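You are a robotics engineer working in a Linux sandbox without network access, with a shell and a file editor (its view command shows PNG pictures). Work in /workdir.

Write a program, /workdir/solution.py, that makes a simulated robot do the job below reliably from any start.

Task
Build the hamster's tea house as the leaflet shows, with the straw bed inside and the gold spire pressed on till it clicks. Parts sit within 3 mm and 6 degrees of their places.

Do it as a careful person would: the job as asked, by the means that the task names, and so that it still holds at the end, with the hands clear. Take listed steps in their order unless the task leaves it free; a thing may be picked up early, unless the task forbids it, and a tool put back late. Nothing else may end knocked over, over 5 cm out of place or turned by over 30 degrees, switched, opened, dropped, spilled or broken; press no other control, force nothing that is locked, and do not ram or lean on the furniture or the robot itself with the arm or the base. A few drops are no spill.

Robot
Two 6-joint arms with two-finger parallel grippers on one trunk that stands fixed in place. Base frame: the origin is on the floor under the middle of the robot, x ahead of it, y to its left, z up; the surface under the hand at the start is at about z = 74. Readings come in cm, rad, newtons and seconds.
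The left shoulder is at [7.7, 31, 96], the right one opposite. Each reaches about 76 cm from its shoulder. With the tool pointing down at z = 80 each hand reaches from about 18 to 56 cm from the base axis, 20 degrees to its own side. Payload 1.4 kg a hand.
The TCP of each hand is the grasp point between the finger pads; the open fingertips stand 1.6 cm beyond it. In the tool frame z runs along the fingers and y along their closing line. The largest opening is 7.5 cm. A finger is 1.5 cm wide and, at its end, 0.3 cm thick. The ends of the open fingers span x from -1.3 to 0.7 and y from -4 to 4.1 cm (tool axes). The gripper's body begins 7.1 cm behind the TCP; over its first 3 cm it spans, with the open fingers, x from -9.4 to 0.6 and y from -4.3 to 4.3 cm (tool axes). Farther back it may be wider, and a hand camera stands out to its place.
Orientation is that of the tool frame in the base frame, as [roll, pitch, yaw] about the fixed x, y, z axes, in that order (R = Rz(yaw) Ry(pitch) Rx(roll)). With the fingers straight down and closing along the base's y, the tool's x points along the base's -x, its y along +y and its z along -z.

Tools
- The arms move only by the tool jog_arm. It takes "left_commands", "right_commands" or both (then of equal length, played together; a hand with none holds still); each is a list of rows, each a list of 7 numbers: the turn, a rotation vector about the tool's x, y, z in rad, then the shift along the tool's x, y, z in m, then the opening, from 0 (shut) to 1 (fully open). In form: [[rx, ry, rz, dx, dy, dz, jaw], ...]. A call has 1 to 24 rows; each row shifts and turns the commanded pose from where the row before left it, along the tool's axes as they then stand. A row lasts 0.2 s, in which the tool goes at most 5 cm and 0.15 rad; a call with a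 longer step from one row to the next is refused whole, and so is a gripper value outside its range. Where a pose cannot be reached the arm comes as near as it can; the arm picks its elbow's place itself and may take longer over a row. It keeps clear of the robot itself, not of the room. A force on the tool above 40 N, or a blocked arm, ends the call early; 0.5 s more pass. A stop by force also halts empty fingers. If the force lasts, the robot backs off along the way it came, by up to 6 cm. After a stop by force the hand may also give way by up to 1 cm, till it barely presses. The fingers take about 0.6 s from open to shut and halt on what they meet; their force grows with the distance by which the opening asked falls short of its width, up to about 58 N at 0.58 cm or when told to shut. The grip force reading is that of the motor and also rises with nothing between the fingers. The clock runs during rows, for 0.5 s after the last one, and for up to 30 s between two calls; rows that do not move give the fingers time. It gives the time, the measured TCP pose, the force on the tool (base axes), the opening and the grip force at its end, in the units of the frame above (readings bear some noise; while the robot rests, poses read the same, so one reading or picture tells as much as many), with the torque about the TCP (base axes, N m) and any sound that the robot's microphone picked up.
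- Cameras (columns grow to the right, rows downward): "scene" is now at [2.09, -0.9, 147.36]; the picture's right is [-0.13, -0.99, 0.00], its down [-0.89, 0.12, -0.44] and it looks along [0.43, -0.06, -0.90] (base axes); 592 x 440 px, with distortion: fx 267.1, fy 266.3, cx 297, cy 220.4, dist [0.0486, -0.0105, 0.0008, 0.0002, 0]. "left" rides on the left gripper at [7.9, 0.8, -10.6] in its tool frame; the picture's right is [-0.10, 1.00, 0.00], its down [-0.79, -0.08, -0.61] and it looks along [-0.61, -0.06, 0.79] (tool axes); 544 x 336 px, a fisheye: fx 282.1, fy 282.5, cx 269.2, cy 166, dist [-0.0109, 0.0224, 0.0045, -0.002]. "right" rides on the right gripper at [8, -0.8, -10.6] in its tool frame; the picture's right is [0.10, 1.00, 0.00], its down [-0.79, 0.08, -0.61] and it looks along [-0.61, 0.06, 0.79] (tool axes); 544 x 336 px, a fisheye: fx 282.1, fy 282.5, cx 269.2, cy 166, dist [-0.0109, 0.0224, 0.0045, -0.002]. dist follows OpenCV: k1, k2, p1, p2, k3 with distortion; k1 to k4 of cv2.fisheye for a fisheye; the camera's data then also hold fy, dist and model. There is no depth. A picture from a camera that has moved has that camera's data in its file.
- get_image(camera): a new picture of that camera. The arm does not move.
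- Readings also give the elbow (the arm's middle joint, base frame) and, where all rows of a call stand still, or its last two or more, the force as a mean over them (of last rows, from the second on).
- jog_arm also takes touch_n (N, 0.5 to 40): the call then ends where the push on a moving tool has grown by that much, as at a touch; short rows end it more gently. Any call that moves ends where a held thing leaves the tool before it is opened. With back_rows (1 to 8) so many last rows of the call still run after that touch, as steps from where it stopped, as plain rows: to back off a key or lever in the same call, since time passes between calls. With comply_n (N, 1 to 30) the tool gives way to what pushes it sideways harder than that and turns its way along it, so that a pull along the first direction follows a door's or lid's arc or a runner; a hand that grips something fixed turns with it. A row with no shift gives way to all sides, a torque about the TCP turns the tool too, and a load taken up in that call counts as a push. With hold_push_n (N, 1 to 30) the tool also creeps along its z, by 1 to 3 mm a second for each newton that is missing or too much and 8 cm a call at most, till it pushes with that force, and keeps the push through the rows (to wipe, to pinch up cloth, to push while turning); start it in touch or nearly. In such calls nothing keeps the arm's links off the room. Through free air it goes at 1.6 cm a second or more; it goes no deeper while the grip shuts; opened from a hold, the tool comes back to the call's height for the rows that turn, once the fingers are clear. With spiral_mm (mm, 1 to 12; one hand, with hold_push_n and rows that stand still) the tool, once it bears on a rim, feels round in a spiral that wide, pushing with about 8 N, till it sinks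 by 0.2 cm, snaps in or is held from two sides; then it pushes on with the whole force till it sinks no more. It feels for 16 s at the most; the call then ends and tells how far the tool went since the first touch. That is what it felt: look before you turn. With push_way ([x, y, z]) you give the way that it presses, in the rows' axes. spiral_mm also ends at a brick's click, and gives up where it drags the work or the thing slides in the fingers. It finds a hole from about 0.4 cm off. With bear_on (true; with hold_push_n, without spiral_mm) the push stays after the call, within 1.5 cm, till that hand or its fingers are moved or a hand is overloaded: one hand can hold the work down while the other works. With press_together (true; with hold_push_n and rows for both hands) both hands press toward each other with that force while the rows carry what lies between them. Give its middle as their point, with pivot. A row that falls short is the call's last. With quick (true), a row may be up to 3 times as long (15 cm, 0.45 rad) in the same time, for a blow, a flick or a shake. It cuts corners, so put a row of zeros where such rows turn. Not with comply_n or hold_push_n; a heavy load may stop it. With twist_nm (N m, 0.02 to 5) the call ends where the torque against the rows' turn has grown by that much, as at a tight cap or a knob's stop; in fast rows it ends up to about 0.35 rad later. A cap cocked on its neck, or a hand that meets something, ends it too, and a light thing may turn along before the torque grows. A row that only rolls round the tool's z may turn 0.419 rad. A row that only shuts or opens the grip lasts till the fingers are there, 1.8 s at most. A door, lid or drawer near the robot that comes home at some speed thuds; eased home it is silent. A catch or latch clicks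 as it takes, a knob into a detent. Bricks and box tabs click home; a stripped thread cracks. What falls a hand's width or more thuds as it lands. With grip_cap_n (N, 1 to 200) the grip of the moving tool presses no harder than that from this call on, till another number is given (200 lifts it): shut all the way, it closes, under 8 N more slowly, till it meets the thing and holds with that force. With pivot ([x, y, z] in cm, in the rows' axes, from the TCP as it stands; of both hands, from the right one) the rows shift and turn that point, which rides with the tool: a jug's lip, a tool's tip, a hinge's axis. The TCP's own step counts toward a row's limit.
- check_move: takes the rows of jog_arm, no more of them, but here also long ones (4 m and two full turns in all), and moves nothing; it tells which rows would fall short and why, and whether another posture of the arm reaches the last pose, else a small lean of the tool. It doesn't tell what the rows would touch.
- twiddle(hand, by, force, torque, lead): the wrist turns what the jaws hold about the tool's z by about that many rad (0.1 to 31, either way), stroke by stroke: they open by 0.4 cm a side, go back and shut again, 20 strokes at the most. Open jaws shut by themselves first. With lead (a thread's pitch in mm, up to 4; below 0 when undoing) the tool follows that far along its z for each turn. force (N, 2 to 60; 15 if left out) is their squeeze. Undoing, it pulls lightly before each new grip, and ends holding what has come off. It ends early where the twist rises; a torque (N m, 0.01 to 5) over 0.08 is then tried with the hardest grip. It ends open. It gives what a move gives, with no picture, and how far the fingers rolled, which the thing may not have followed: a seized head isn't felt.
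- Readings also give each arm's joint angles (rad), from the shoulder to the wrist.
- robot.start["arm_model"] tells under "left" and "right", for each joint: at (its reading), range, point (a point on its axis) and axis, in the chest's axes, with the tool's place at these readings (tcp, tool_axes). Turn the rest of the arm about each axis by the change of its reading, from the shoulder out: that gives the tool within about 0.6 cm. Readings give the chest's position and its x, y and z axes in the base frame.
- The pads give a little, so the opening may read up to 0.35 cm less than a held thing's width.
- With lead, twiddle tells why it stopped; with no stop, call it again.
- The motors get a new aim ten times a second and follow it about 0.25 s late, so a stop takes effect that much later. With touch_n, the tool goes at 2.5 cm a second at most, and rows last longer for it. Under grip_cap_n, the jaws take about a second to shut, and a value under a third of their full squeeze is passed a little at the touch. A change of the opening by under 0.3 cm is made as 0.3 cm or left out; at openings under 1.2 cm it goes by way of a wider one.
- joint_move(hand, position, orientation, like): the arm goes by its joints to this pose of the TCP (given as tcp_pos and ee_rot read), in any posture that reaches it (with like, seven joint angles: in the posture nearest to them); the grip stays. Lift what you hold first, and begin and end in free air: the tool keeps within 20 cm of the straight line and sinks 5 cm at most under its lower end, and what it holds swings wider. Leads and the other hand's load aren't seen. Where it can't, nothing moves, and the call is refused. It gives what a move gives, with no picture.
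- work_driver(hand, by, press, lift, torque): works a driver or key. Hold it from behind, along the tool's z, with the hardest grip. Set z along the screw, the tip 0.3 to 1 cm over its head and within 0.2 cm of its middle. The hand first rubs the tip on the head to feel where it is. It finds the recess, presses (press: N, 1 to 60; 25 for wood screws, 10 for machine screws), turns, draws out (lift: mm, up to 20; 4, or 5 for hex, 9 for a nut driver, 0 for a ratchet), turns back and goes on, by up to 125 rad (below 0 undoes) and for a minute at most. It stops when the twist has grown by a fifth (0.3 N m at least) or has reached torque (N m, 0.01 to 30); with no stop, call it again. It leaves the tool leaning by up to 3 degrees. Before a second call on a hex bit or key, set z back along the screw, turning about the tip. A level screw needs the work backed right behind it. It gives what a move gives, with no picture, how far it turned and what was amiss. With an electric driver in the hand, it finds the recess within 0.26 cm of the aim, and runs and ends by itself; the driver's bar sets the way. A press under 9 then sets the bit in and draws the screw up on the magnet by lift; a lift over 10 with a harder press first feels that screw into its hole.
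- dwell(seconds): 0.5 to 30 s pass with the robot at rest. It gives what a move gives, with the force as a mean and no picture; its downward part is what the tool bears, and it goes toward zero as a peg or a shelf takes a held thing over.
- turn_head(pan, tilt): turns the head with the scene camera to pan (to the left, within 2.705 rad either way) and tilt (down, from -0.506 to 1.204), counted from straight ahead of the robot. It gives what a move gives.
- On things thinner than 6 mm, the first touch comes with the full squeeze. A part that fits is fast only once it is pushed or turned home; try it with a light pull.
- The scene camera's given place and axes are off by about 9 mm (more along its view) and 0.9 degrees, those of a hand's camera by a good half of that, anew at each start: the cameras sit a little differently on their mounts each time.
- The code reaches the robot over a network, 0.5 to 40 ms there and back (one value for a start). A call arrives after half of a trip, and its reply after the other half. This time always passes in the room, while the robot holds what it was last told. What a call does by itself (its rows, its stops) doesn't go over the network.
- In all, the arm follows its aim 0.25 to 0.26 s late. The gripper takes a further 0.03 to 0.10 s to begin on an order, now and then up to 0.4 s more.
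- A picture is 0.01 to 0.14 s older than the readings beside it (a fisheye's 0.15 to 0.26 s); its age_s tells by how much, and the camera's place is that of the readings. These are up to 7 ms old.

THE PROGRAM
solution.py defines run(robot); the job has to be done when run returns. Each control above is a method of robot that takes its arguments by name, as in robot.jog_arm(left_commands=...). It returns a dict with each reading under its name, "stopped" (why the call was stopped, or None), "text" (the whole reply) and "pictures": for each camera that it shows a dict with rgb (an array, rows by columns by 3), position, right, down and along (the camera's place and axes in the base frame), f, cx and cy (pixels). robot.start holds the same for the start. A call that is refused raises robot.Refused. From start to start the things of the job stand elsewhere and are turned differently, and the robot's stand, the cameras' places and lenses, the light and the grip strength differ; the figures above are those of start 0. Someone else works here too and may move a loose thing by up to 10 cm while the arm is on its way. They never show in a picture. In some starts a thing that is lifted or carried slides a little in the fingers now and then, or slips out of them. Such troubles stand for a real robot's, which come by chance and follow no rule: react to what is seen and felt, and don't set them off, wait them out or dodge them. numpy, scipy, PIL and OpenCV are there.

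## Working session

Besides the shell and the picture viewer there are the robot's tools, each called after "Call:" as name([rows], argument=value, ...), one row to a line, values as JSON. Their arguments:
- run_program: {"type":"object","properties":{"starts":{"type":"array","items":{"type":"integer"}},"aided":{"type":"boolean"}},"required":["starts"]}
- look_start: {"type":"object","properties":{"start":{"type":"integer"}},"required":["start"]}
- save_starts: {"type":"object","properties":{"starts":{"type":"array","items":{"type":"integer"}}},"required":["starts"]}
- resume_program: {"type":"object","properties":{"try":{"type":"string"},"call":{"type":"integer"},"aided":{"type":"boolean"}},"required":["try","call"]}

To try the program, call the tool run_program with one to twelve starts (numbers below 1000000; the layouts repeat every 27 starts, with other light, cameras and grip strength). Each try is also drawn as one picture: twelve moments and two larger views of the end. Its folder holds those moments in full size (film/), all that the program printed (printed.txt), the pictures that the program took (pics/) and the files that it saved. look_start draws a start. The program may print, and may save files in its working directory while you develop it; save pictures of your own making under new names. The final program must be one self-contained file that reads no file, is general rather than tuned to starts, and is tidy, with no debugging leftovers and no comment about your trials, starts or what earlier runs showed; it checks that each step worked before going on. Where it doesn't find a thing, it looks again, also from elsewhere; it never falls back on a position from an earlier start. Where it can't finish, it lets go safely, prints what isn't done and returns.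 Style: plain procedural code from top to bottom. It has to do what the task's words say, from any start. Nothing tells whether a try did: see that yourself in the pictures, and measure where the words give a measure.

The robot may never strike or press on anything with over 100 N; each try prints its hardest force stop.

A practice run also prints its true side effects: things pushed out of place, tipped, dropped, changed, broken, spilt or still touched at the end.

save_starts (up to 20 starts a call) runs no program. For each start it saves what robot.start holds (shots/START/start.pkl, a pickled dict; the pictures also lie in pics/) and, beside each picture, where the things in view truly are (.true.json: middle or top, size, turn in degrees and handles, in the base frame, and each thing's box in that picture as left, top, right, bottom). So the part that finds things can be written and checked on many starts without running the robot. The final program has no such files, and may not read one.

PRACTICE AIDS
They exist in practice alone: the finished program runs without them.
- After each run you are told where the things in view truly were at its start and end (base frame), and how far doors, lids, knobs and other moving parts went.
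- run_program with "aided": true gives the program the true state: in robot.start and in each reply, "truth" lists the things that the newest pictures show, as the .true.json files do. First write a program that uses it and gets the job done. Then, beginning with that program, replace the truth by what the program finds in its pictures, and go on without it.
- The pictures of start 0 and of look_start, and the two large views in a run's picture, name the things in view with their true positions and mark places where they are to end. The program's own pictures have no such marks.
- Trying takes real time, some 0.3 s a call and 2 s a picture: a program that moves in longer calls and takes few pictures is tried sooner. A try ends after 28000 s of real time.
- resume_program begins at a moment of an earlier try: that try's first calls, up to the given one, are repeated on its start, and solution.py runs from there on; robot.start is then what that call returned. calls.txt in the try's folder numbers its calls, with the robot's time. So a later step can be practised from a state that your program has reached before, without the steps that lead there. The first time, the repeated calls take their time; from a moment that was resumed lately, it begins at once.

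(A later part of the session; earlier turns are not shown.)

```bash
cd /workdir; cat > tl.py <<'E'
import json,glob,pickle
def things(s):
    out={}
    for c in ['scene','left','right']:
        for t in json.load(open(f'shots/{s}/pics/000_{c}.true.json'))['things']:
            out[(t['name'],tuple(t['centre']))]=t
    return list(out.values())
if __name__=='__main__':
  for s in range(30):
    d=pickle.load(open(f'shots/{s}/start.pkl','rb'))
    print('---',s,d['left_tcp_pos'],d['right_tcp_pos'],d['head pan, tilt'],d['pictures']['scene']['position'])
    print('; '.join(f"{t['name'].split()[0][:5]}-{t['name'].split()[-1][:4]} {t['centre']} y{t['yaw']:.0f}"+(f" t{t['tilt']}" if t['tilt'] else '') for t in sorted(things(s),key=lambda t:t['name'])))
E
python3 tl.py
```

```text
--- 0 [26.96, 45.36, 96.69] [33.95, -20.09, 97.15] [-0.133, 1.117] [  2.09  -0.9  147.36]
doorw-wall [36.5, 17.5, 79.2] y-90; gold-spir [51.9, -37.3, 76.4] y-98 t90; groov-post [49.1, 14.0, 80.3] y-90; groov-post [49.1, 19.8, 80.3] y-90; groov-post [49.1, 25.6, 80.3] y-90; groov-post [49.1, 31.4, 80.3] y-90; paper-wall [42.5, 26.0, 79.2] y-90; point-roof [26.8, -19.9, 78.2] y111; red-stor [24.6, -42.0, 77.5] y163; round-wall [29.1, 18.5, 79.2] y-90; round-wall [29.1, 29.5, 79.2] y-90; straw-bloc [24.9, 9.9, 76.3] y-11; tea-floo [37.3, -4.0, 76.4] y-90; veran-rail [34.8, -36.5, 77.5] y-90; veran-rail [29.3, -36.5, 77.5] y-90; wide-roof [43.5, -24.0, 77.1] y-90
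--- 1 [23.55, 49.56, 96.92] [28.56, -42.97, 96.75] [0.197, 1.182] [  1.5    1.22 146.95]
doorw-wall [41.5, 22.5, 79.2] y-90; gold-spir [29.8, -29.6, 76.4] y2 t90; groov-post [54.1, 19.0, 80.3] y-90; groov-post [54.1, 24.8, 80.3] y-90; groov-post [54.1, 30.6, 80.3] y-90; groov-post [54.1, 36.4, 80.3] y-90; paper-wall [47.5, 31.0, 79.2] y-90; point-roof [32.3, -15.8, 78.2] y-175; red-stor [47.3, -39.2, 77.1] y33 t25; round-wall [34.1, 23.5, 79.2] y-90; round-wall [34.1, 34.5, 79.2] y-90; straw-bloc [28.7, 34.6, 76.3] y100; veran-rail [39.8, -31.5, 77.5] y-90; veran-rail [34.3, -31.5, 77.5] y-90; wide-roof [48.5, -19.0, 77.1] y-90
--- 2 [24.03, 49.3, 96.87] [31.49, -10.91, 97.21] [0.162, 0.829] [  4.07   1.42 149.61]
doorw-wall [51.5, 27.5, 79.2] y-90; gold-spir [40.7, -1.1, 76.4] y-2 t90; groov-post [64.1, 24.0, 80.3] y-90; groov-post [64.1, 29.8, 80.3] y-90; groov-post [64.1, 35.6, 80.3] y-90; groov-post [64.1, 41.4, 80.3] y-90; paper-wall [57.5, 36.0, 79.2] y-90; point-roof [40.7, -16.7, 78.2] y86; red-stor [57.5, -34.7, 76.9] y-117 t23; round-wall [44.1, 28.5, 79.2] y-90; round-wall [44.1, 39.5, 79.2] y-90; straw-bloc [36.7, 12.5, 76.0] y-103 t34; tea-floo [52.3, 6.0, 76.4] y-90; veran-rail [49.8, -26.5, 77.5] y-90; veran-rail [44.3, -26.5, 77.5] y-90; wide-roof [58.5, -14.0, 77.1] y-90
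--- 3 [25.82, 46.84, 96.84] [30.91, -12.76, 97.18] [-0.051, 0.981] [  3.19  -0.39 148.35]
doorw-wall [46.5, 22.5, 79.2] y-90; gold-spir [49.8, -31.5, 76.4] y-72 t90; groov-post [59.1, 19.0, 80.3] y-90; groov-post [59.1, 24.8, 80.3] y-90; groov-post [59.1, 30.6, 80.3] y-90; groov-post [59.1, 36.4, 80.3] y-90; paper-wall [52.5, 31.0, 79.2] y-90; point-roof [35.2, -17.4, 78.2] y-180; red-stor [42.5, -40.0, 76.9] y-72 t37; round-wall [39.1, 23.5, 79.2] y-90; round-wall [39.1, 34.5, 79.2] y-90; straw-bloc [31.1, 2.4, 75.8] y-162 t24; tea-floo [47.3, 1.0, 76.4] y-90; veran-rail [44.8, -31.5, 77.5] y-90; veran-rail [39.3, -31.5, 77.5] y-90; wide-roof [53.5, -19.0, 77.1] y-90
--- 4 [21.74, 51.12, 99.31] [27.0, -4.86, 97.16] [0.253, 1.049] [  2.46   1.83 147.84]
doorw-wall [41.5, 32.5, 79.2] y-90; gold-spir [52.7, -29.3, 74.6] y98 t108; groov-post [54.1, 29.0, 80.3] y-90; groov-post [54.1, 34.8, 80.3] y-90; groov-post [54.1, 40.6, 80.3] y-90; groov-post [54.1, 46.4, 80.3] y-90; paper-wall [47.5, 41.0, 79.2] y-90; point-roof [32.2, -10.4, 78.2] y106; red-stor [45.8, -23.7, 77.5] y29; round-wall [34.1, 33.5, 79.2] y-90; round-wall [34.1, 44.5, 79.2] y-90; straw-bloc [26.5, 7.8, 75.9] y-4 t30; tea-floo [42.3, 11.0, 76.4] y-90; veran-rail [39.8, -21.5, 77.5] y-90; veran-rail [34.3, -21.5, 77.5] y-90; wide-roof [48.5, -9.0, 77.1] y-90
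--- 5 [22.62, 50.52, 96.96] [26.87, -3.9, 100.15] [0.045, 1.084] [  2.42   0.32 147.59]
doorw-wall [41.5, 27.5, 79.2] y-90; gold-spir [32.7, -36.0, 74.7] y-80 t90; groov-post [54.1, 24.0, 80.3] y-90; groov-post [54.1, 29.8, 80.3] y-90; groov-post [54.1, 35.6, 80.3] y-90; groov-post [54.1, 41.4, 80.3] y-90; paper-wall [47.5, 36.0, 79.2] y-90; point-roof [27.9, -11.7, 78.2] y-103; red-stor [46.2, -31.8, 77.5] y0; round-wall [34.1, 28.5, 79.2] y-90; round-wall [34.1, 39.5, 79.2] y-90; straw-bloc [27.4, 20.8, 76.3] y-70; tea-floo [42.3, 6.0, 76.4] y-90; veran-rail [39.8, -26.5, 77.5] y-90; veran-rail [34.3, -26.5, 77.5] y-90; wide-roof [48.5, -14.0, 77.1] y-90
--- 6 [27.66, 43.85, 97.12] [27.69, -18.51, 101.91] [-0.166, 1.143] [  1.86  -1.08 147.19]
doorw-wall [36.5, 12.5, 79.2] y-90; gold-spir [53.8, -33.6, 74.6] y-144 t108; groov-post [49.1, 9.0, 80.3] y-90; groov-post [49.1, 14.8, 80.3] y-90; groov-post [49.1, 20.6, 80.3] y-90; groov-post [49.1, 26.4, 80.3] y-90; paper-wall [42.5, 21.0, 79.2] y-90; point-roof [26.5, -22.9, 78.2] y10; red-stor [43.1, -45.0, 77.5] y-49; round-wall [29.1, 13.5, 79.2] y-90; round-wall [29.1, 24.5, 79.2] y-90; straw-bloc [21.8, 23.3, 76.1] y127 t29; tea-floo [37.3, -9.0, 76.4] y-90; veran-rail [34.8, -41.5, 77.5] y-90; veran-rail [29.3, -41.5, 77.5] y-90; wide-roof [43.5, -29.0, 77.1] y-90
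--- 7 [25.3, 47.72, 96.77] [30.79, -12.15, 97.21] [0.106, 1.025] [  2.83   0.79 148.01]
doorw-wall [46.5, 27.5, 79.2] y-90; gold-spir [47.4, -31.6, 76.4] y-23 t90; groov-post [59.1, 24.0, 80.3] y-90; groov-post [59.1, 29.8, 80.3] y-90; groov-post [59.1, 35.6, 80.3] y-90; groov-post [59.1, 41.4, 80.3] y-90; paper-wall [52.5, 36.0, 79.2] y-90; point-roof [34.0, -10.8, 78.2] y-78; red-stor [33.1, -30.3, 77.5] y-155; round-wall [39.1, 28.5, 79.2] y-90; round-wall [39.1, 39.5, 79.2] y-90; straw-bloc [34.5, 8.0, 76.3] y-126; tea-floo [47.3, 6.0, 76.4] y-90; veran-rail [44.8, -26.5, 77.5] y-90; veran-rail [39.3, -26.5, 77.5] y-90; wide-roof [59.7, -33.4, 76.6] y-2 t7
--- 8 [27.04, 45.4, 101.42] [33.99, -20.02, 97.17] [-0.01, 1.154] [ 1.8500e+00 -7.0000e-02  1.4711e+02]
doorw-wall [41.5, 17.5, 79.2] y-90; gold-spir [61.2, -40.0, 74.6] y-153 t108; groov-post [54.1, 14.0, 80.3] y-90; groov-post [54.1, 19.8, 80.3] y-90; groov-post [54.1, 25.6, 80.3] y-90; groov-post [54.1, 31.4, 80.3] y-90; paper-wall [47.5, 26.0, 79.2] y-90; point-roof [30.0, -21.5, 78.2] y-170; red-stor [44.6, -46.7, 76.5] y104 t90; round-wall [34.1, 18.5, 79.2] y-90; round-wall [34.1, 29.5, 79.2] y-90; straw-bloc [46.8, 8.8, 76.3] y95; tea-floo [42.3, -4.0, 76.4] y-90; veran-rail [39.8, -36.5, 77.5] y-90; veran-rail [34.3, -36.5, 77.5] y-90; wide-roof [48.5, -24.0, 77.1] y-90
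--- 9 [28.82, 42.47, 96.85] [33.64, -20.59, 97.2] [-0.108, 1.031] [  2.78  -0.79 147.97]
doorw-wall [46.5, 12.5, 79.2] y-90; gold-spir [34.2, -18.8, 76.4] y11 t90; groov-post [59.1, 9.0, 80.3] y-90; groov-post [59.1, 14.8, 80.3] y-90; groov-post [59.1, 20.6, 80.3] y-90; groov-post [59.1, 26.4, 80.3] y-90; paper-wall [52.5, 21.0, 79.2] y-90; point-roof [38.8, -25.5, 78.2] y-90; red-stor [42.5, -50.4, 76.7] y-82 t25; round-wall [39.1, 13.5, 79.2] y-90; round-wall [39.1, 24.5, 79.2] y-90; straw-bloc [33.9, 11.0, 76.3] y124; tea-floo [47.3, -9.0, 76.4] y-90; veran-rail [44.8, -41.5, 77.5] y-90; veran-rail [39.3, -41.5, 77.5] y-90; wide-roof [57.9, -46.4, 76.8] y77 t6
--- 10 [23.07, 50.03, 96.95] [26.33, -7.66, 97.14] [-0.014, 0.955] [ 3.3700e+00 -1.1000e-01  1.4856e+02]
doorw-wall [41.5, 27.5, 79.2] y-90; gold-spir [26.1, -1.6, 74.7] y-85 t90; groov-post [54.1, 24.0, 80.3] y-90; groov-post [54.1, 29.8, 80.3] y-90; groov-post [54.1, 35.6, 80.3] y-90; groov-post [54.1, 41.4, 80.3] y-90; paper-wall [47.5, 36.0, 79.2] y-90; point-roof [33.8, -10.5, 78.2] y-90; red-stor [47.2, -34.0, 77.2] y-25 t28; round-wall [34.1, 28.5, 79.2] y-90; round-wall [34.1, 39.5, 79.2] y-90; straw-bloc [28.5, 16.5, 76.3] y-63; tea-floo [42.3, 6.0, 76.4] y-90; veran-rail [39.8, -26.5, 77.5] y-90; veran-rail [34.3, -26.5, 77.5] y-90; wide-roof [48.5, -14.0, 77.1] y-90
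--- 11 [25.74, 47.29, 101.81] [29.94, -14.46, 102.3] [-0.082, 1.03] [  2.82  -0.62 147.98]
doorw-wall [46.5, 17.5, 79.2] y-90; gold-spir [33.3, -5.2, 76.4] y0 t90; groov-post [59.1, 14.0, 80.3] y-90; groov-post [59.1, 19.8, 80.3] y-90; groov-post [59.1, 25.6, 80.3] y-90; groov-post [59.1, 31.4, 80.3] y-90; paper-wall [52.5, 26.0, 79.2] y-90; point-roof [38.8, -20.5, 78.2] y-90; red-stor [59.4, -45.5, 76.7] y106 t20; round-wall [39.1, 18.5, 79.2] y-90; round-wall [39.1, 29.5, 79.2] y-90; straw-bloc [53.2, 34.6, 76.3] y5; tea-floo [47.3, -4.0, 76.4] y-90; veran-rail [44.8, -36.5, 77.5] y-90; veran-rail [39.3, -36.5, 77.5] y-90; wide-roof [53.5, -24.0, 77.1] y-90
--- 12 [27.52, 44.27, 99.54] [28.75, -16.9, 100.75] [-0.136, 1.042] [  2.68  -1.   147.89]
doorw-wall [41.5, 12.5, 79.2] y-90; gold-spir [39.0, -21.2, 76.4] y-18 t90; groov-post [54.1, 9.0, 80.3] y-90; groov-post [54.1, 14.8, 80.3] y-90; groov-post [54.1, 20.6, 80.3] y-90; groov-post [54.1, 26.4, 80.3] y-90; paper-wall [47.5, 21.0, 79.2] y-90; point-roof [29.8, -26.6, 78.2] y-9; red-stor [45.5, -47.8, 77.5] y-17; round-wall [34.1, 13.5, 79.2] y-90; round-wall [34.1, 24.5, 79.2] y-90; straw-bloc [42.4, 21.9, 76.3] y169; tea-floo [42.3, -9.0, 76.4] y-90; veran-rail [39.8, -41.5, 77.5] y-90; veran-rail [34.3, -41.5, 77.5] y-90; wide-roof [48.5, -29.0, 77.1] y-90
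--- 13 [23.22, 49.49, 99.24] [31.88, -9.56, 97.3] [0.112, 1.007] [  2.96   0.85 148.15]
doorw-wall [46.5, 27.5, 79.2] y-90; gold-spir [62.5, 4.5, 76.4] y69 t90; groov-post [59.1, 24.0, 80.3] y-90; groov-post [59.1, 29.8, 80.3] y-90; groov-post [59.1, 35.6, 80.3] y-90; groov-post [59.1, 41.4, 80.3] y-90; paper-wall [52.5, 36.0, 79.2] y-90; point-roof [39.1, -12.1, 78.2] y21; red-stor [44.7, -35.1, 76.8] y55 t19; round-wall [39.1, 28.5, 79.2] y-90; round-wall [39.1, 39.5, 79.2] y-90; straw-bloc [37.5, 18.5, 76.3] y-23; tea-floo [47.3, 6.0, 76.4] y-90; veran-rail [44.8, -26.5, 77.5] y-90; veran-rail [39.3, -26.5, 77.5] y-90; wide-roof [53.5, -14.0, 77.1] y-90
--- 14 [19.76, 51.41, 99.04] [30.09, -39.26, 97.02] [0.059, 0.937] [  3.6    0.49 148.54]
doorw-wall [46.5, 32.5, 79.2] y-90; gold-spir [39.6, -14.9, 76.4] y-45 t90; groov-post [59.1, 29.0, 80.3] y-90; groov-post [59.1, 34.8, 80.3] y-90; groov-post [59.1, 40.6, 80.3] y-90; groov-post [59.1, 46.4, 80.3] y-90; paper-wall [52.5, 41.0, 79.2] y-90; point-roof [40.0, -5.7, 78.2] y-90; red-stor [61.4, -28.4, 77.0] y179 t22; round-wall [39.1, 33.5, 79.2] y-90; round-wall [39.1, 44.5, 79.2] y-90; straw-bloc [33.2, 35.0, 76.3] y97; veran-rail [44.8, -21.5, 77.5] y-90; veran-rail [39.3, -21.5, 77.5] y-90; wide-roof [53.5, -9.0, 77.1] y-90
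--- 15 [26.61, 45.3, 96.94] [30.77, -12.36, 99.29] [-0.077, 0.923] [  3.57  -0.64 148.81]
doorw-wall [46.5, 17.5, 79.2] y-90; gold-spir [35.8, -29.1, 76.4] y-54 t90; groov-post [59.1, 14.0, 80.3] y-90; groov-post [59.1, 19.8, 80.3] y-90; groov-post [59.1, 25.6, 80.3] y-90; groov-post [59.1, 31.4, 80.3] y-90; paper-wall [52.5, 26.0, 79.2] y-90; point-roof [35.4, -20.5, 78.2] y-114; red-stor [56.3, -45.2, 76.9] y68 t32; round-wall [39.1, 18.5, 79.2] y-90; round-wall [39.1, 29.5, 79.2] y-90; straw-bloc [33.1, 8.3, 76.3] y-166; tea-floo [47.3, -4.0, 76.4] y-90; veran-rail [44.8, -36.5, 77.5] y-90; veran-rail [39.3, -36.5, 77.5] y-90; wide-roof [53.5, -24.0, 77.1] y-90
--- 16 [22.85, 49.69, 96.98] [28.6, -42.2, 96.97] [0.091, 1.058] [  2.6    0.66 147.78]
doorw-wall [46.5, 27.5, 79.2] y-90; gold-spir [47.4, -32.5, 76.4] y-105 t90; groov-post [59.1, 24.0, 80.3] y-90; groov-post [59.1, 29.8, 80.3] y-90; groov-post [59.1, 35.6, 80.3] y-90; groov-post [59.1, 41.4, 80.3] y-90; paper-wall [52.5, 36.0, 79.2] y-90; point-roof [35.4, -10.2, 78.2] y-117; red-stor [53.3, -35.1, 76.8] y80 t24; round-wall [39.1, 28.5, 79.2] y-90; round-wall [39.1, 39.5, 79.2] y-90; straw-bloc [52.0, 24.6, 76.3] y-92; veran-rail [44.8, -26.5, 77.5] y-90; veran-rail [39.3, -26.5, 77.5] y-90; wide-roof [53.5, -14.0, 77.1] y-90
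--- 17 [22.81, 49.02, 100.87] [28.46, -42.46, 99.88] [0.274, 0.948] [  3.15   2.17 148.59]
doorw-wall [46.5, 27.5, 79.2] y-90; gold-spir [33.6, 3.9, 76.4] y63 t90; groov-post [59.1, 24.0, 80.3] y-90; groov-post [59.1, 29.8, 80.3] y-90; groov-post [59.1, 35.6, 80.3] y-90; groov-post [59.1, 41.4, 80.3] y-90; paper-wall [52.5, 36.0, 79.2] y-90; point-roof [33.8, -9.2, 78.2] y-134; red-stor [63.5, -29.8, 77.1] y-108 t28; round-wall [39.1, 28.5, 79.2] y-90; round-wall [39.1, 39.5, 79.2] y-90; straw-bloc [52.9, 20.3, 76.3] y175; veran-rail [44.8, -26.5, 77.5] y-90; veran-rail [39.3, -26.5, 77.5] y-90; wide-roof [53.5, -14.0, 77.1] y-90
--- 18 [28.01, 43.96, 96.92] [28.5, -17.16, 102.72] [-0.14, 1.073] [  2.43  -0.99 147.66]
doorw-wall [41.5, 17.5, 79.2] y-90; gold-spir [54.6, -4.7, 76.4] y19 t90; groov-post [54.1, 14.0, 80.3] y-90; groov-post [54.1, 19.8, 80.3] y-90; groov-post [54.1, 25.6, 80.3] y-90; groov-post [54.1, 31.4, 80.3] y-90; paper-wall [47.5, 26.0, 79.2] y-90; point-roof [27.6, -40.2, 78.2] y-173; red-stor [36.7, -23.3, 77.5] y20; round-wall [34.1, 18.5, 79.2] y-90; round-wall [34.1, 29.5, 79.2] y-90; straw-bloc [28.2, -8.0, 76.3] y-98; tea-floo [42.3, -4.0, 76.4] y-90; veran-rail [39.8, -36.5, 77.5] y-90; veran-rail [34.3, -36.5, 77.5] y-90; wide-roof [48.5, -24.0, 77.1] y-90
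--- 19 [27.65, 44.2, 96.93] [24.85, -48.58, 96.96] [0.037, 1.098] [  2.3    0.25 147.49]
doorw-wall [46.5, 17.5, 79.2] y-90; gold-spir [31.5, -9.8, 74.6] y-6 t108; groov-post [59.1, 14.0, 80.3] y-90; groov-post [59.1, 19.8, 80.3] y-90; groov-post [59.1, 25.6, 80.3] y-90; groov-post [59.1, 31.4, 80.3] y-90; paper-wall [52.5, 26.0, 79.2] y-90; point-roof [37.1, -17.6, 78.2] y171; red-stor [58.8, -37.5, 77.5] y-94; round-wall [39.1, 18.5, 79.2] y-90; round-wall [39.1, 29.5, 79.2] y-90; straw-bloc [60.5, -10.0, 76.3] y-90; veran-rail [44.8, -36.5, 77.5] y-90; veran-rail [39.3, -36.5, 77.5] y-90; wide-roof [53.5, -24.0, 77.1] y-90
--- 20 [28.38, 43.5, 98.99] [23.95, -49.28, 96.99] [-0.019, 0.946] [  3.44  -0.15 148.64]
doorw-wall [46.5, 12.5, 79.2] y-90; gold-spir [54.7, -25.2, 76.4] y160 t90; groov-post [59.1, 9.0, 80.3] y-90; groov-post [59.1, 14.8, 80.3] y-90; groov-post [59.1, 20.6, 80.3] y-90; groov-post [59.1, 26.4, 80.3] y-90; paper-wall [52.5, 21.0, 79.2] y-90; point-roof [34.3, -27.2, 78.2] y110; red-stor [34.1, -38.0, 77.5] y153; round-wall [39.1, 13.5, 79.2] y-90; round-wall [39.1, 24.5, 79.2] y-90; straw-bloc [34.2, 17.8, 76.3] y-75; veran-rail [44.8, -41.5, 77.5] y-90; veran-rail [39.3, -41.5, 77.5] y-90; wide-roof [58.4, -41.9, 77.1] y-133
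--- 21 [23.89, 48.99, 96.92] [28.11, -43.43, 96.78] [-0.009, 0.944] [ 3.4500e+00 -7.0000e-02  1.4864e+02]
doorw-wall [51.5, 27.5, 79.2] y-90; gold-spir [46.4, -32.4, 76.4] y146 t90; groov-post [64.1, 24.0, 80.3] y-90; groov-post [64.1, 29.8, 80.3] y-90; groov-post [64.1, 35.6, 80.3] y-90; groov-post [64.1, 41.4, 80.3] y-90; paper-wall [57.5, 36.0, 79.2] y-90; point-roof [37.9, -2.0, 78.2] y-88; red-stor [38.5, -19.6, 77.5] y-26; round-wall [44.1, 28.5, 79.2] y-90; round-wall [44.1, 39.5, 79.2] y-90; straw-bloc [38.5, 11.0, 76.3] y153; veran-rail [49.8, -26.5, 77.5] y-90; veran-rail [44.3, -26.5, 77.5] y-90; wide-roof [58.5, -14.0, 77.1] y-90
--- 22 [25.41, 47.65, 102.35] [26.12, -7.3, 97.22] [-0.091, 1.072] [  2.48  -0.64 147.67]
doorw-wall [41.5, 17.5, 79.2] y-90; gold-spir [27.9, -39.6, 76.4] y45 t90; groov-post [54.1, 14.0, 80.3] y-90; groov-post [54.1, 19.8, 80.3] y-90; groov-post [54.1, 25.6, 80.3] y-90; groov-post [54.1, 31.4, 80.3] y-90; paper-wall [47.5, 26.0, 79.2] y-90; point-roof [33.8, -20.5, 78.2] y-90; red-stor [48.0, -40.5, 77.5] y150; round-wall [34.1, 18.5, 79.2] y-90; round-wall [34.1, 29.5, 79.2] y-90; straw-bloc [46.0, 36.6, 75.7] y129 t20; tea-floo [42.3, -4.0, 76.4] y-90; veran-rail [39.8, -36.5, 77.5] y-90; veran-rail [34.3, -36.5, 77.5] y-90; wide-roof [48.5, -24.0, 77.1] y-90
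--- 23 [21.18, 50.99, 100.13] [29.76, -40.24, 96.69] [0.326, 1.011] [  2.58   2.44 148.13]
doorw-wall [46.5, 32.5, 79.2] y-90; gold-spir [36.6, 7.5, 76.4] y4 t90; groov-post [59.1, 29.0, 80.3] y-90; groov-post [59.1, 34.8, 80.3] y-90; groov-post [59.1, 40.6, 80.3] y-90; groov-post [59.1, 46.4, 80.3] y-90; paper-wall [52.5, 41.0, 79.2] y-90; point-roof [38.8, -5.5, 78.2] y-90; red-stor [57.2, -26.9, 77.5] y75; round-wall [39.1, 33.5, 79.2] y-90; round-wall [39.1, 44.5, 79.2] y-90; straw-bloc [36.6, 24.5, 76.3] y-90; veran-rail [44.8, -21.5, 77.5] y-90; veran-rail [39.3, -21.5, 77.5] y-90; wide-roof [53.5, -9.0, 77.1] y-90
--- 24 [29.43, 40.55, 97.05] [29.52, -26.19, 97.17] [-0.129, 1.124] [  2.04  -0.86 147.31]
doorw-wall [36.5, 12.5, 79.2] y-90; gold-spir [34.5, -37.1, 76.4] y-2 t90; groov-post [49.1, 9.0, 80.3] y-90; groov-post [49.1, 14.8, 80.3] y-90; groov-post [49.1, 20.6, 80.3] y-90; groov-post [49.1, 26.4, 80.3] y-90; paper-wall [42.5, 21.0, 79.2] y-90; point-roof [23.0, -25.3, 78.2] y-164; red-stor [34.5, -50.4, 76.7] y-172 t26; round-wall [29.1, 13.5, 79.2] y-90; round-wall [29.1, 24.5, 79.2] y-90; straw-bloc [22.7, -11.9, 76.3] y124; tea-floo [37.3, -9.0, 76.4] y-90; veran-rail [34.8, -41.5, 77.5] y-90; veran-rail [29.3, -41.5, 77.5] y-90; wide-roof [43.5, -29.0, 77.1] y-90
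--- 25 [20.97, 51.65, 99.56] [26.96, -3.3, 97.24] [0.216, 1.061] [  2.43   1.54 147.75]
doorw-wall [41.5, 32.5, 79.2] y-90; gold-spir [35.4, 1.3, 76.4] y111 t90; groov-post [54.1, 29.0, 80.3] y-90; groov-post [54.1, 34.8, 80.3] y-90; groov-post [54.1, 40.6, 80.3] y-90; groov-post [54.1, 46.4, 80.3] y-90; paper-wall [47.5, 41.0, 79.2] y-90; point-roof [33.8, -5.5, 78.2] y-90; red-stor [29.5, -14.6, 77.5] y115; round-wall [34.1, 33.5, 79.2] y-90; round-wall [34.1, 44.5, 79.2] y-90; straw-bloc [28.5, 20.9, 76.3] y51; tea-floo [42.3, 11.0, 76.4] y-90; veran-rail [39.8, -21.5, 77.5] y-90; veran-rail [34.3, -21.5, 77.5] y-90; wide-roof [49.2, -12.6, 77.1] y-85
--- 26 [33.53, 28.38, 97.16] [29.29, -41.52, 96.81] [-0.007, 0.969] [ 3.2800e+00 -5.0000e-02  1.4845e+02]
doorw-wall [51.5, 27.5, 79.2] y-90; gold-spir [41.0, -28.4, 76.4] y-52 t90; groov-post [64.1, 24.0, 80.3] y-90; groov-post [64.1, 29.8, 80.3] y-90; groov-post [64.1, 35.6, 80.3] y-90; groov-post [64.1, 41.4, 80.3] y-90; paper-wall [57.5, 36.0, 79.2] y-90; point-roof [38.9, -1.6, 78.2] y0; red-stor [56.7, -26.6, 77.5] y-11; round-wall [44.1, 28.5, 79.2] y-90; round-wall [44.1, 39.5, 79.2] y-90; straw-bloc [52.6, 43.1, 76.3] y162; tea-floo [52.3, 6.0, 76.4] y-90; veran-rail [49.8, -26.5, 77.5] y-90; veran-rail [44.3, -26.5, 77.5] y-90; wide-roof [58.5, -14.0, 77.1] y-90
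--- 27 [32.06, 9.32, 97.26] [30.39, -13.46, 100.97] [-0.147, 1.11] [  2.13  -0.99 147.4 ]
doorw-wall [36.5, 17.5, 79.2] y-90; gold-spir [51.9, -37.3, 76.4] y-98 t90; groov-post [49.1, 14.0, 80.3] y-90; groov-post [49.1, 19.8, 80.3] y-90; groov-post [49.1, 25.6, 80.3] y-90; groov-post [49.1, 31.4, 80.3] y-90; paper-wall [42.5, 26.0, 79.2] y-90; point-roof [26.8, -19.9, 78.2] y111; red-stor [24.6, -42.0, 77.5] y163; round-wall [29.1, 18.5, 79.2] y-90; round-wall [29.1, 29.5, 79.2] y-90; straw-bloc [24.9, 9.9, 76.3] y-11; tea-floo [37.3, -4.0, 76.4] y-90; veran-rail [34.8, -36.5, 77.5] y-90; veran-rail [29.3, -36.5, 77.5] y-90; wide-roof [43.5, -24.0, 77.1] y-90
--- 28 [23.55, 49.28, 99.11] [25.88, -8.28, 99.86] [-0.044, 0.941] [  3.46  -0.35 148.66]
doorw-wall [41.5, 22.5, 79.2] y-90; gold-spir [29.8, -29.6, 76.4] y2 t90; groov-post [54.1, 19.0, 80.3] y-90; groov-post [54.1, 24.8, 80.3] y-90; groov-post [54.1, 30.6, 80.3] y-90; groov-post [54.1, 36.4, 80.3] y-90; paper-wall [47.5, 31.0, 79.2] y-90; point-roof [32.3, -15.8, 78.2] y-175; red-stor [47.3, -39.2, 77.1] y33 t25; round-wall [34.1, 23.5, 79.2] y-90; round-wall [34.1, 34.5, 79.2] y-90; straw-bloc [28.7, 34.6, 76.3] y100; tea-floo [42.3, 1.0, 76.4] y-90; veran-rail [39.8, -31.5, 77.5] y-90; veran-rail [34.3, -31.5, 77.5] y-90; wide-roof [48.5, -19.0, 77.1] y-90
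--- 29 [24.01, 49.24, 96.83] [32.2, -9.6, 97.17] [0.066, 0.991] [  3.11   0.52 148.27]
doorw-wall [51.5, 27.5, 79.2] y-90; gold-spir [40.7, -1.1, 76.4] y-2 t90; groov-post [64.1, 24.0, 80.3] y-90; groov-post [64.1, 29.8, 80.3] y-90; groov-post [64.1, 35.6, 80.3] y-90; groov-post [64.1, 41.4, 80.3] y-90; paper-wall [57.5, 36.0, 79.2] y-90; point-roof [40.7, -16.7, 78.2] y86; red-stor [57.5, -34.7, 76.9] y-117 t23; round-wall [44.1, 28.5, 79.2] y-90; round-wall [44.1, 39.5, 79.2] y-90; straw-bloc [36.7, 12.5, 76.0] y-103 t34; tea-floo [52.3, 6.0, 76.4] y-90; veran-rail [49.8, -26.5, 77.5] y-90; veran-rail [44.3, -26.5, 77.5] y-90; wide-roof [58.5, -14.0, 77.1] y-90
```

```bash
cd /workdir; mkdir -p v; cat > mont.py <<'E'
import pickle,cv2,numpy as np,sys
ims=[]
for s in range(27):
    d=pickle.load(open(f'shots/{s}/start.pkl','rb'))
    im=d['pictures']['scene']['rgb'][40:300,100:500].copy()
    cv2.putText(im,str(s),(5,20),0,0.7,(255,0,0),2)
    ims.append(im)
for k in range(2):
    sub=ims[k*16:(k+1)*16]
    while len(sub)<16: sub.append(np.zeros_like(ims[0]))
    M=np.vstack([np.hstack(sub[i*4:i*4+4]) for i in range(4)])
    cv2.imwrite(f'v/m{k}.png',M[...,::-1])
d=pickle.load(open(f'shots/0/start.pkl','rb'))
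cv2.imwrite('v/a.png',cv2.resize(d['pictures']['scene']['rgb'][40:300,130:470,::-1],None,fx=4,fy=4,interpolation=cv2.INTER_CUBIC))
E
python3 mont.py
```

```text
(no output)
```

View /workdir/v/m0.png

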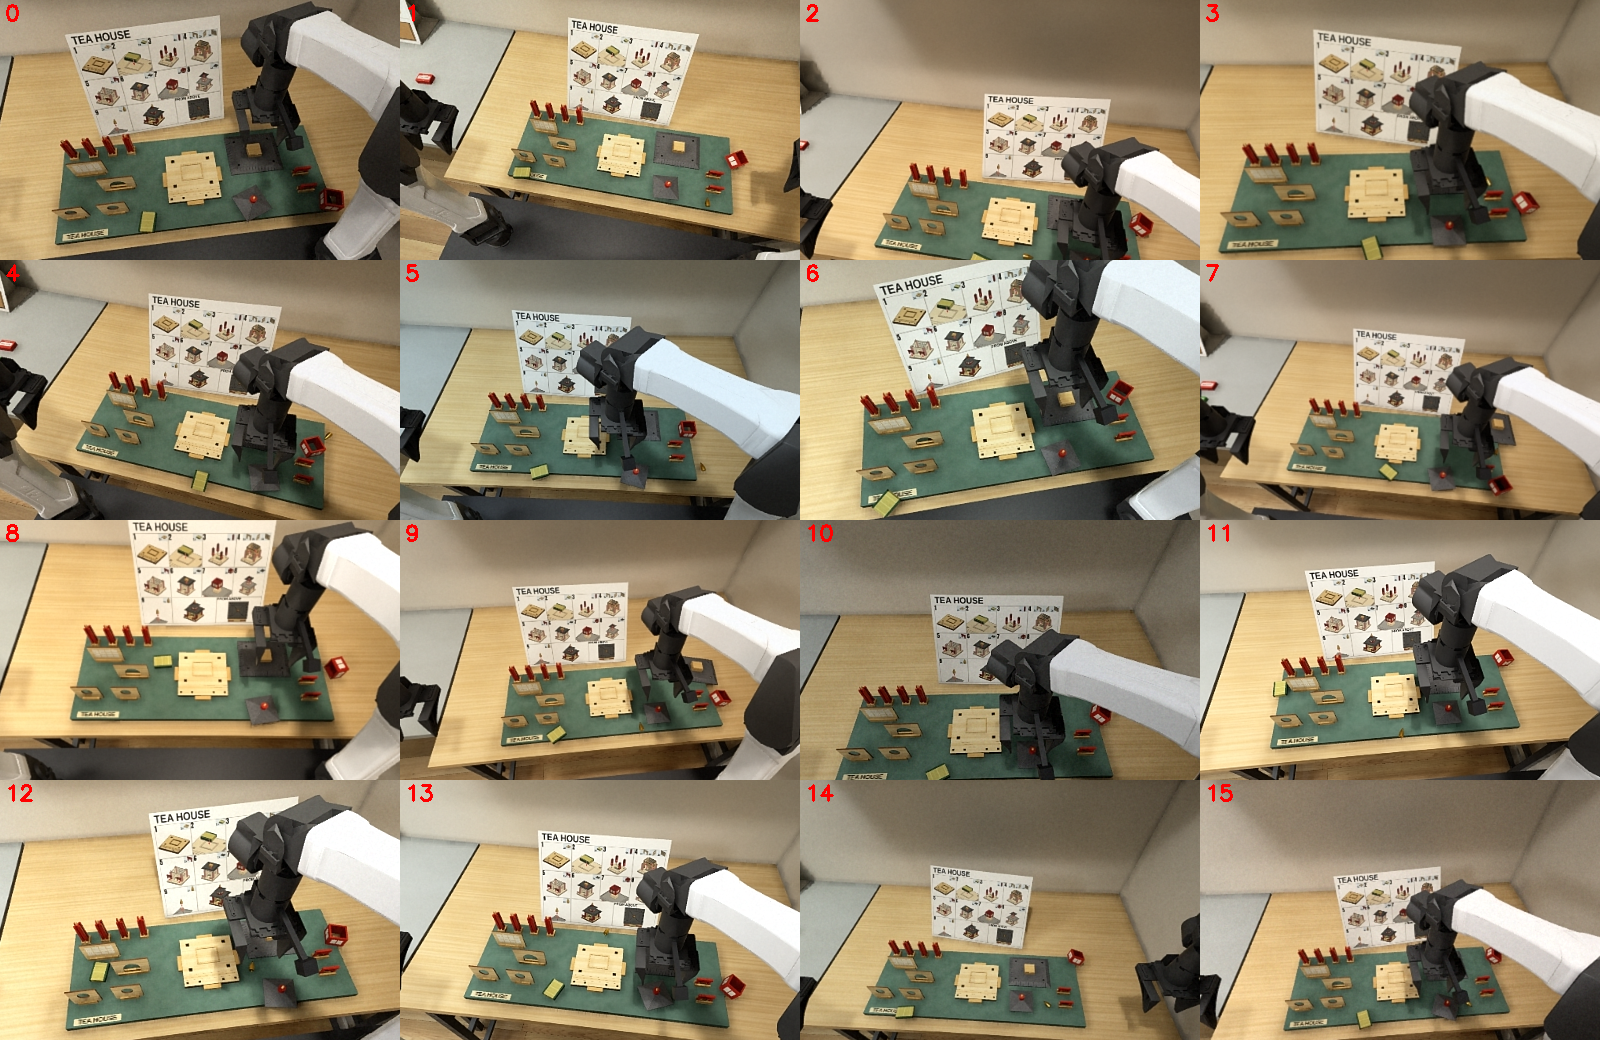

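View /workdir/v/a.png

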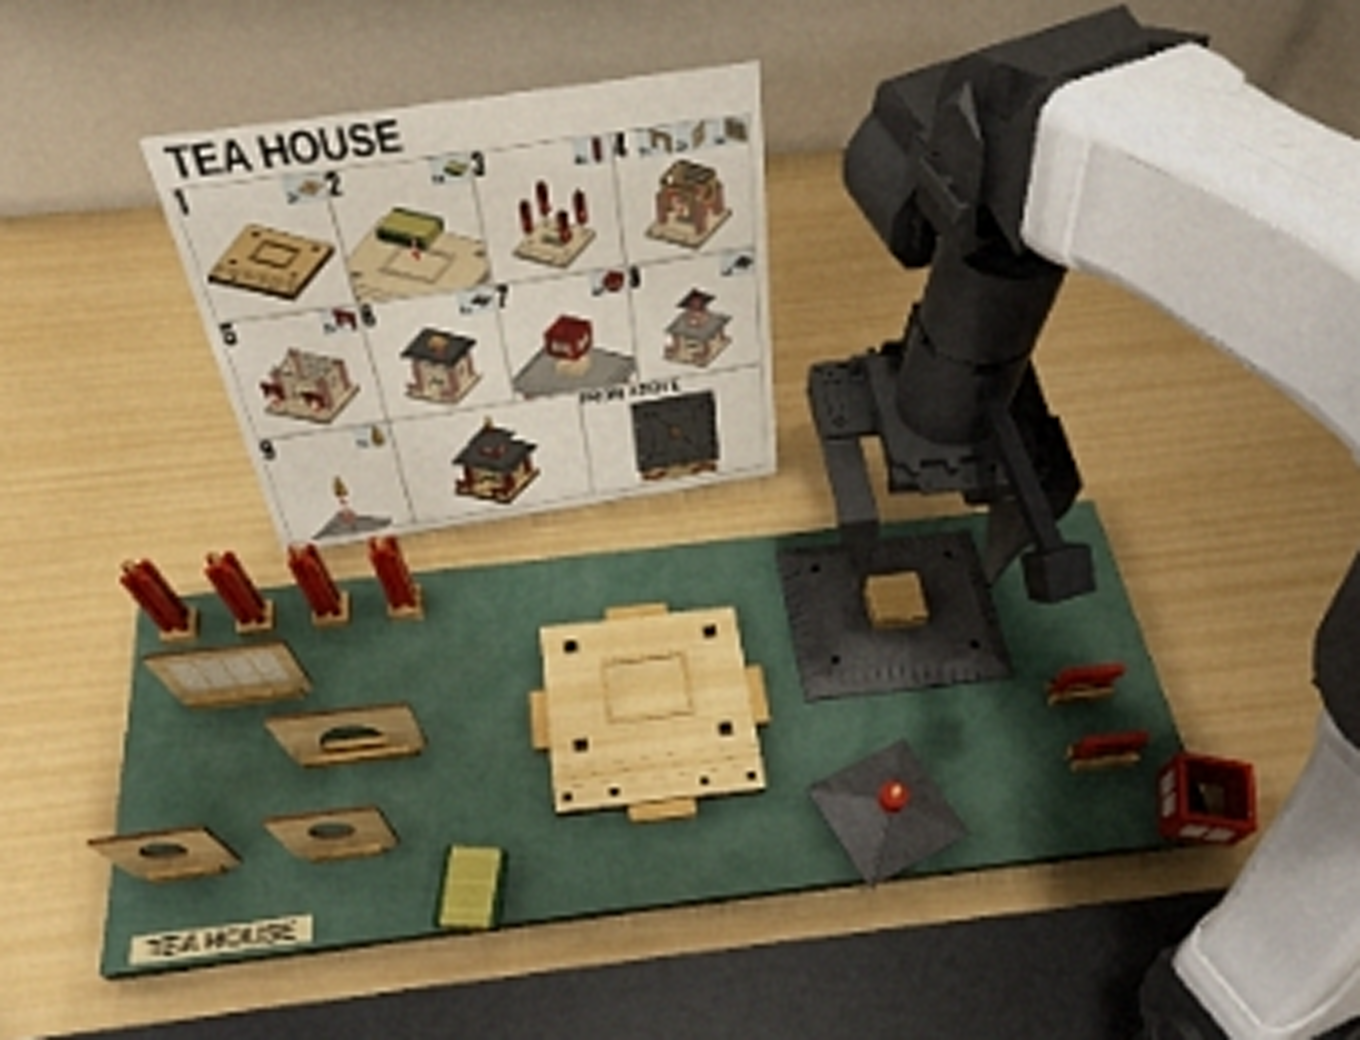

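```bash
cd /workdir
cat > exlib.py <<'E'
import numpy as np, cv2, pickle, time
from scipy.spatial.transform import Rotation as Rot
DOWN=np.diag([-1.,1,-1])
def Rz(a): return Rot.from_euler('z',a,degrees=True).as_matrix()
def Ry(a): return Rot.from_euler('y',a,degrees=True).as_matrix()
def Rx(a): return Rot.from_euler('x',a,degrees=True).as_matrix()
S={}
def pose(r,h): return np.array(r[h+'_tcp_pos'],float), Rot.from_euler('xyz',r[h+'_ee_rot']).as_matrix()
def init(robot):
    S['robot']=robot; S['r']=robot.start; S['log']=[]
    for h in ('left','right'):
        S[h]=pose(robot.start,h); S[h+'jaw']=robot.start[h+'_finger_gap']/7.5
def rows_to(p0,R0,p,R,jaw,step=3.0,astep=0.14):
    w=Rot.from_matrix(R0.T@R).as_rotvec()
    n=max(1,int(np.ceil(max(np.linalg.norm(p-p0)/step,np.linalg.norm(w)/astep))))
    rows=[];Rc=R0
    for i in range(n):
        rows.append([*(w/n),*(Rc.T@(p-p0)/n/100),jaw]); Rc=Rc@Rot.from_rotvec(w/n).as_matrix()
    return [[float(x) for x in r] for r in rows]
def go(h,p,R,jaw=None,step=3.0,**kw):
    if jaw is not None: S[h+'jaw']=jaw
    p=np.array(p,float)
    rows=rows_to(*S[h],p,R,min(1,S[h+'jaw']),step)
    for i in range(0,len(rows),24):
        r=S['robot'].jog_arm(**{h+'_commands':rows[i:i+24]},**kw)
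    S[h]=(p,R); S['r']=r
    q,Q=pose(r,h)
    print(h,'cmd',p.round(2),'err',(q-p).round(2),np.degrees(Rot.from_matrix(Q@R.T).as_rotvec()).round(2),'F',r[h+'_contact_force'],'gap',r[h+'_finger_gap'],r['stopped'],'t',r['t'],list(r.get('pictures',{})))
    return r
def snap(cam,tag):
    r=S['robot'].get_image(camera=cam)
    S['log'].append((tag,cam,r,S['r']))
    return r
def save(name='log.pkl'): pickle.dump(S['log'],open(name,'wb'))
CAM={'left':np.array([7.9,.8,-10.6]),'right':np.array([8,-.8,-10.6])}
def look(h,target,dist,yaw=0,pitch=0,aim=15,jaw=None):
    # camera sees target 'aim' degrees above the picture's middle; pitch>0 tilts fingers forward
    R=Rz(yaw)@Ry(-pitch)@DOWN
    a=np.radians(37.5-aim)
    d=np.array([-np.sin(a),0,np.cos(a)])
    p=np.array(target)-R@(CAM[h]+d*dist)
    return p,R
E
cat > e1.py <<'E'
def run(robot):
    init(robot)
    print(robot.start.get('truth'))
    fl=np.array([42.3,1.0,76.4])
    r=go('right',[30,-30,100],DOWN); print(r['text']); print(r.keys())
    for i,(y,z) in enumerate([(8,93),(-3,93),(8,85),(-3,85)]):
        p,R=look('right',[66,y,z],22,0,50)
        print(p)
        go('right',p,R); r=snap('right',f'leaf{i}')
    print(r.keys(), r['text'])
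    go('right',[35,0,98],DOWN)
    p,R=look('right',fl,19); go('right',p,R); snap('right','floor')
    p,R=look('right',[48.5,-19,77],19); go('right',p,R); snap('right','wide')
    p,R=look('right',[32.3,-15.8,78],17); go('right',p,R); snap('right','top')
    p,R=look('right',[37,-31,77],17); go('right',p,R); snap('right','rail')
    p,R=look('right',[47.3,-39,77],17); go('right',p,R); snap('right','storey')
    go('right',[30,-35,98],DOWN)
    p,R=look('left',[54,28,82],20); go('left',p,R); snap('left','posts')
    p,R=look('left',[44,27,80],20); go('left',p,R); snap('left','walls')
    p,R=look('left',[33,29,80],20); go('left',p,R); snap('left','walls2')
    save()
E
cat exlib.py e1.py > solution.py
```

```text
(no output)
```

Call:
run_program(starts=[1], aided=true)

```text
start 1: the program ran to its end; ended at 29 s after 27 calls; force stops 0; side effects: none; picture: runs/004_start1/film.png
truly, at the start (base frame, cm): straw bed block middle [28.7, 34.6, 76.3], turned 100.0 degrees; grooved corner post middle [54.1, 19.0, 80.3], turned -90.0 degrees; grooved corner post middle [54.1, 24.8, 80.3], turned -90.0 degrees; grooved corner post middle [54.1, 30.6, 80.3], turned -90.0 degrees; grooved corner post middle [54.1, 36.4, 80.3], turned -90.0 degrees; paper-paned wall middle [47.5, 31.0, 79.2], turned -90.0 degrees; round-window wall middle [34.1, 23.5, 79.2], turned -90.0 degrees; round-window wall middle [34.1, 34.5, 79.2], turned -90.0 degrees; doorway wall middle [41.5, 22.5, 79.2], turned -90.0 degrees; wide lower roof middle [48.5, -19.0, 77.1], turned -90.0 degrees; red upper storey middle [47.3, -39.2, 77.1], turned 33.0 degrees; pointed top roof middle [32.3, -15.8, 78.2], turned -175.0 degrees; veranda railing middle [39.8, -31.5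, 77.5], turned -90.0 degrees; veranda railing middle [34.3, -31.5, 77.5], turned -90.0 degrees; gold roof spire middle [29.8, -29.6, 76.4], turned 2.0 degrees
truly, at the end (base frame, cm): straw bed block middle [28.7, 34.6, 76.3], turned 100.0 degrees; grooved corner post middle [54.1, 19.0, 80.3], turned -90.0 degrees; grooved corner post middle [54.1, 24.8, 80.3], turned -90.0 degrees; grooved corner post middle [54.1, 30.6, 80.3], turned -90.0 degrees; grooved corner post middle [54.1, 36.4, 80.3], turned -90.0 degrees; paper-paned wall middle [47.5, 31.0, 79.2], turned -90.0 degrees; round-window wall middle [34.1, 23.5, 79.2], turned -90.0 degrees; round-window wall middle [34.1, 34.5, 79.2], turned -90.0 degrees; doorway wall middle [41.5, 22.5, 79.2], turned -90.0 degrees; wide lower roof middle [48.5, -19.0, 77.1], turned -90.0 degrees; red upper storey middle [47.3, -39.2, 77.1], turned 33.0 degrees; pointed top roof middle [32.3, -15.8, 78.2], turned -175.0 degrees; veranda railing middle [39.8, -31.5, 77.5], turned -90.0 degrees; veranda railing middle [34.3, -31.5, 77.5], turned -90.0 degrees; gold roof spire middle [29.8, -29.6, 76.4], turned 2.0 degrees; tea house floor middle [42.3, 1.0, 76.4], turned -90.0 degrees
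a turn about the tool's z of: [2.094, -2.094]
chest position: [0.01, -0.01, 96.01]
chest axes: [[1.0, 0.0, 0.0], [0.0, 1.0, 0.0], [0.0, 0.0, 1.0]]
head pan, tilt: [0.197, 1.182]
dict_keys(['stopped', 'text', 't', 'left_tcp_pos', 'left_ee_rot', 'left_contact_force', 'left_wrist_torque', 'left_finger_gap', 'left_grip_force', 'left_joint angles', 'left_elbow', 'right_tcp_pos', 'right_ee_rot', 'right_contact_force', 'right_wrist_torque', 'right_finger_gap', 'right_grip_force', 'right_joint angles', 'right_elbow', "right joints allow a turn about the tool's z of", 'chest position', 'chest axes', 'head pan, tilt', 'truth', 'pictures'])
[58.28059906  8.8        98.93033447]
right cmd [58.28  8.8  98.93] err [-4.06 -5.5   1.19] [1.3  6.11 0.93] F [-4.4, -3.4, -0.8] gap 7.49 None t 5.3 []
[58.28059906 -2.2        98.93033447]
right cmd [58.28 -2.2  98.93] err [-4.26 -5.63 -0.85] [-0.94  8.01 -1.62] F [6.1, 3.9, 1.8] gap 7.49 None t 6.6 []
[58.28059906  8.8        90.93033447]
right cmd [58.28  8.8  90.93] err [-5.65 -5.96  0.23] [-0.47  8.17  1.45] F [-6.3, -6.1, -1.8] gap 7.49 None t 8.2 []
[58.28059906 -2.2        90.93033447]
right cmd [58.28 -2.2  90.93] err [-5.2  -5.82 -0.97] [-1.07  8.29 -1.63] F [6.1, 3.8, -0.4] gap 7.49 None t 9.6 []
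dict_keys(['stopped', 'text', 'taken', 'truth', 'pictures']) taken
right cmd [35.  0. 98.] err [-0.47 -6.33  0.88] [-0.6  -0.75  0.72] F [-1.3, -0.5, -1.8] gap 7.49 None t 11.7 []
right cmd [43.03  1.8  83.35] err [-2.23 -6.32  1.52] [-1.18  1.09 -0.31] F [-7.7, -5.1, -2.1] gap 7.49 None t 13.4 []
right cmd [ 49.23 -18.2   83.95] err [-1.9  -6.13  0.68] [-0.65  1.21 -1.4 ] F [-3.7, -0.3, -2.1] gap 7.49 None t 15.4 []
right cmd [ 33.79 -15.    83.11] err [-1.62 -6.42  1.19] [-0.91  2.23  0.91] F [3.7, -0.2, -1.2] gap 7.49 None t 17.2 []
right cmd [ 38.49 -30.2   82.11] err [-1.73 -5.72  1.52] [-0.61  0.01 -1.29] F [-4.0, 0.3, -0.3] gap 7.49 None t 18.9 []
right cmd [ 48.79 -38.2   82.11] err [-0.86 -6.04  1.61] [-1.13 -1.77 -0.51] F [-7.1, 1.5, -0.4] gap 7.49 None t 20.5 []
right cmd [ 30. -35.  98.] err [-0.47 -6.09  1.6 ] [-1.01 -0.68 -0.33] F [3.7, 0.9, 3.1] gap 7.49 None t 22.9 []
left cmd [54.25 27.2  89.88] err [-2.55  2.51  1.38] [-0.11 -2.58 -0.78] F [-8.9, 0.2, -2.3] gap 7.49 None t 25.8 []
left cmd [44.25 26.2  87.88] err [-3.91  2.5   0.16] [-0.02  2.98 -0.32] F [5.4, 0.4, -0.9] gap 7.49 None t 27.1 []
left cmd [33.25 28.2  87.88] err [-3.49  1.92  0.61] [-0.1   1.72  0.32] F [3.6, -1.1, 1.0] gap 7.49 None t 28.5 []
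```

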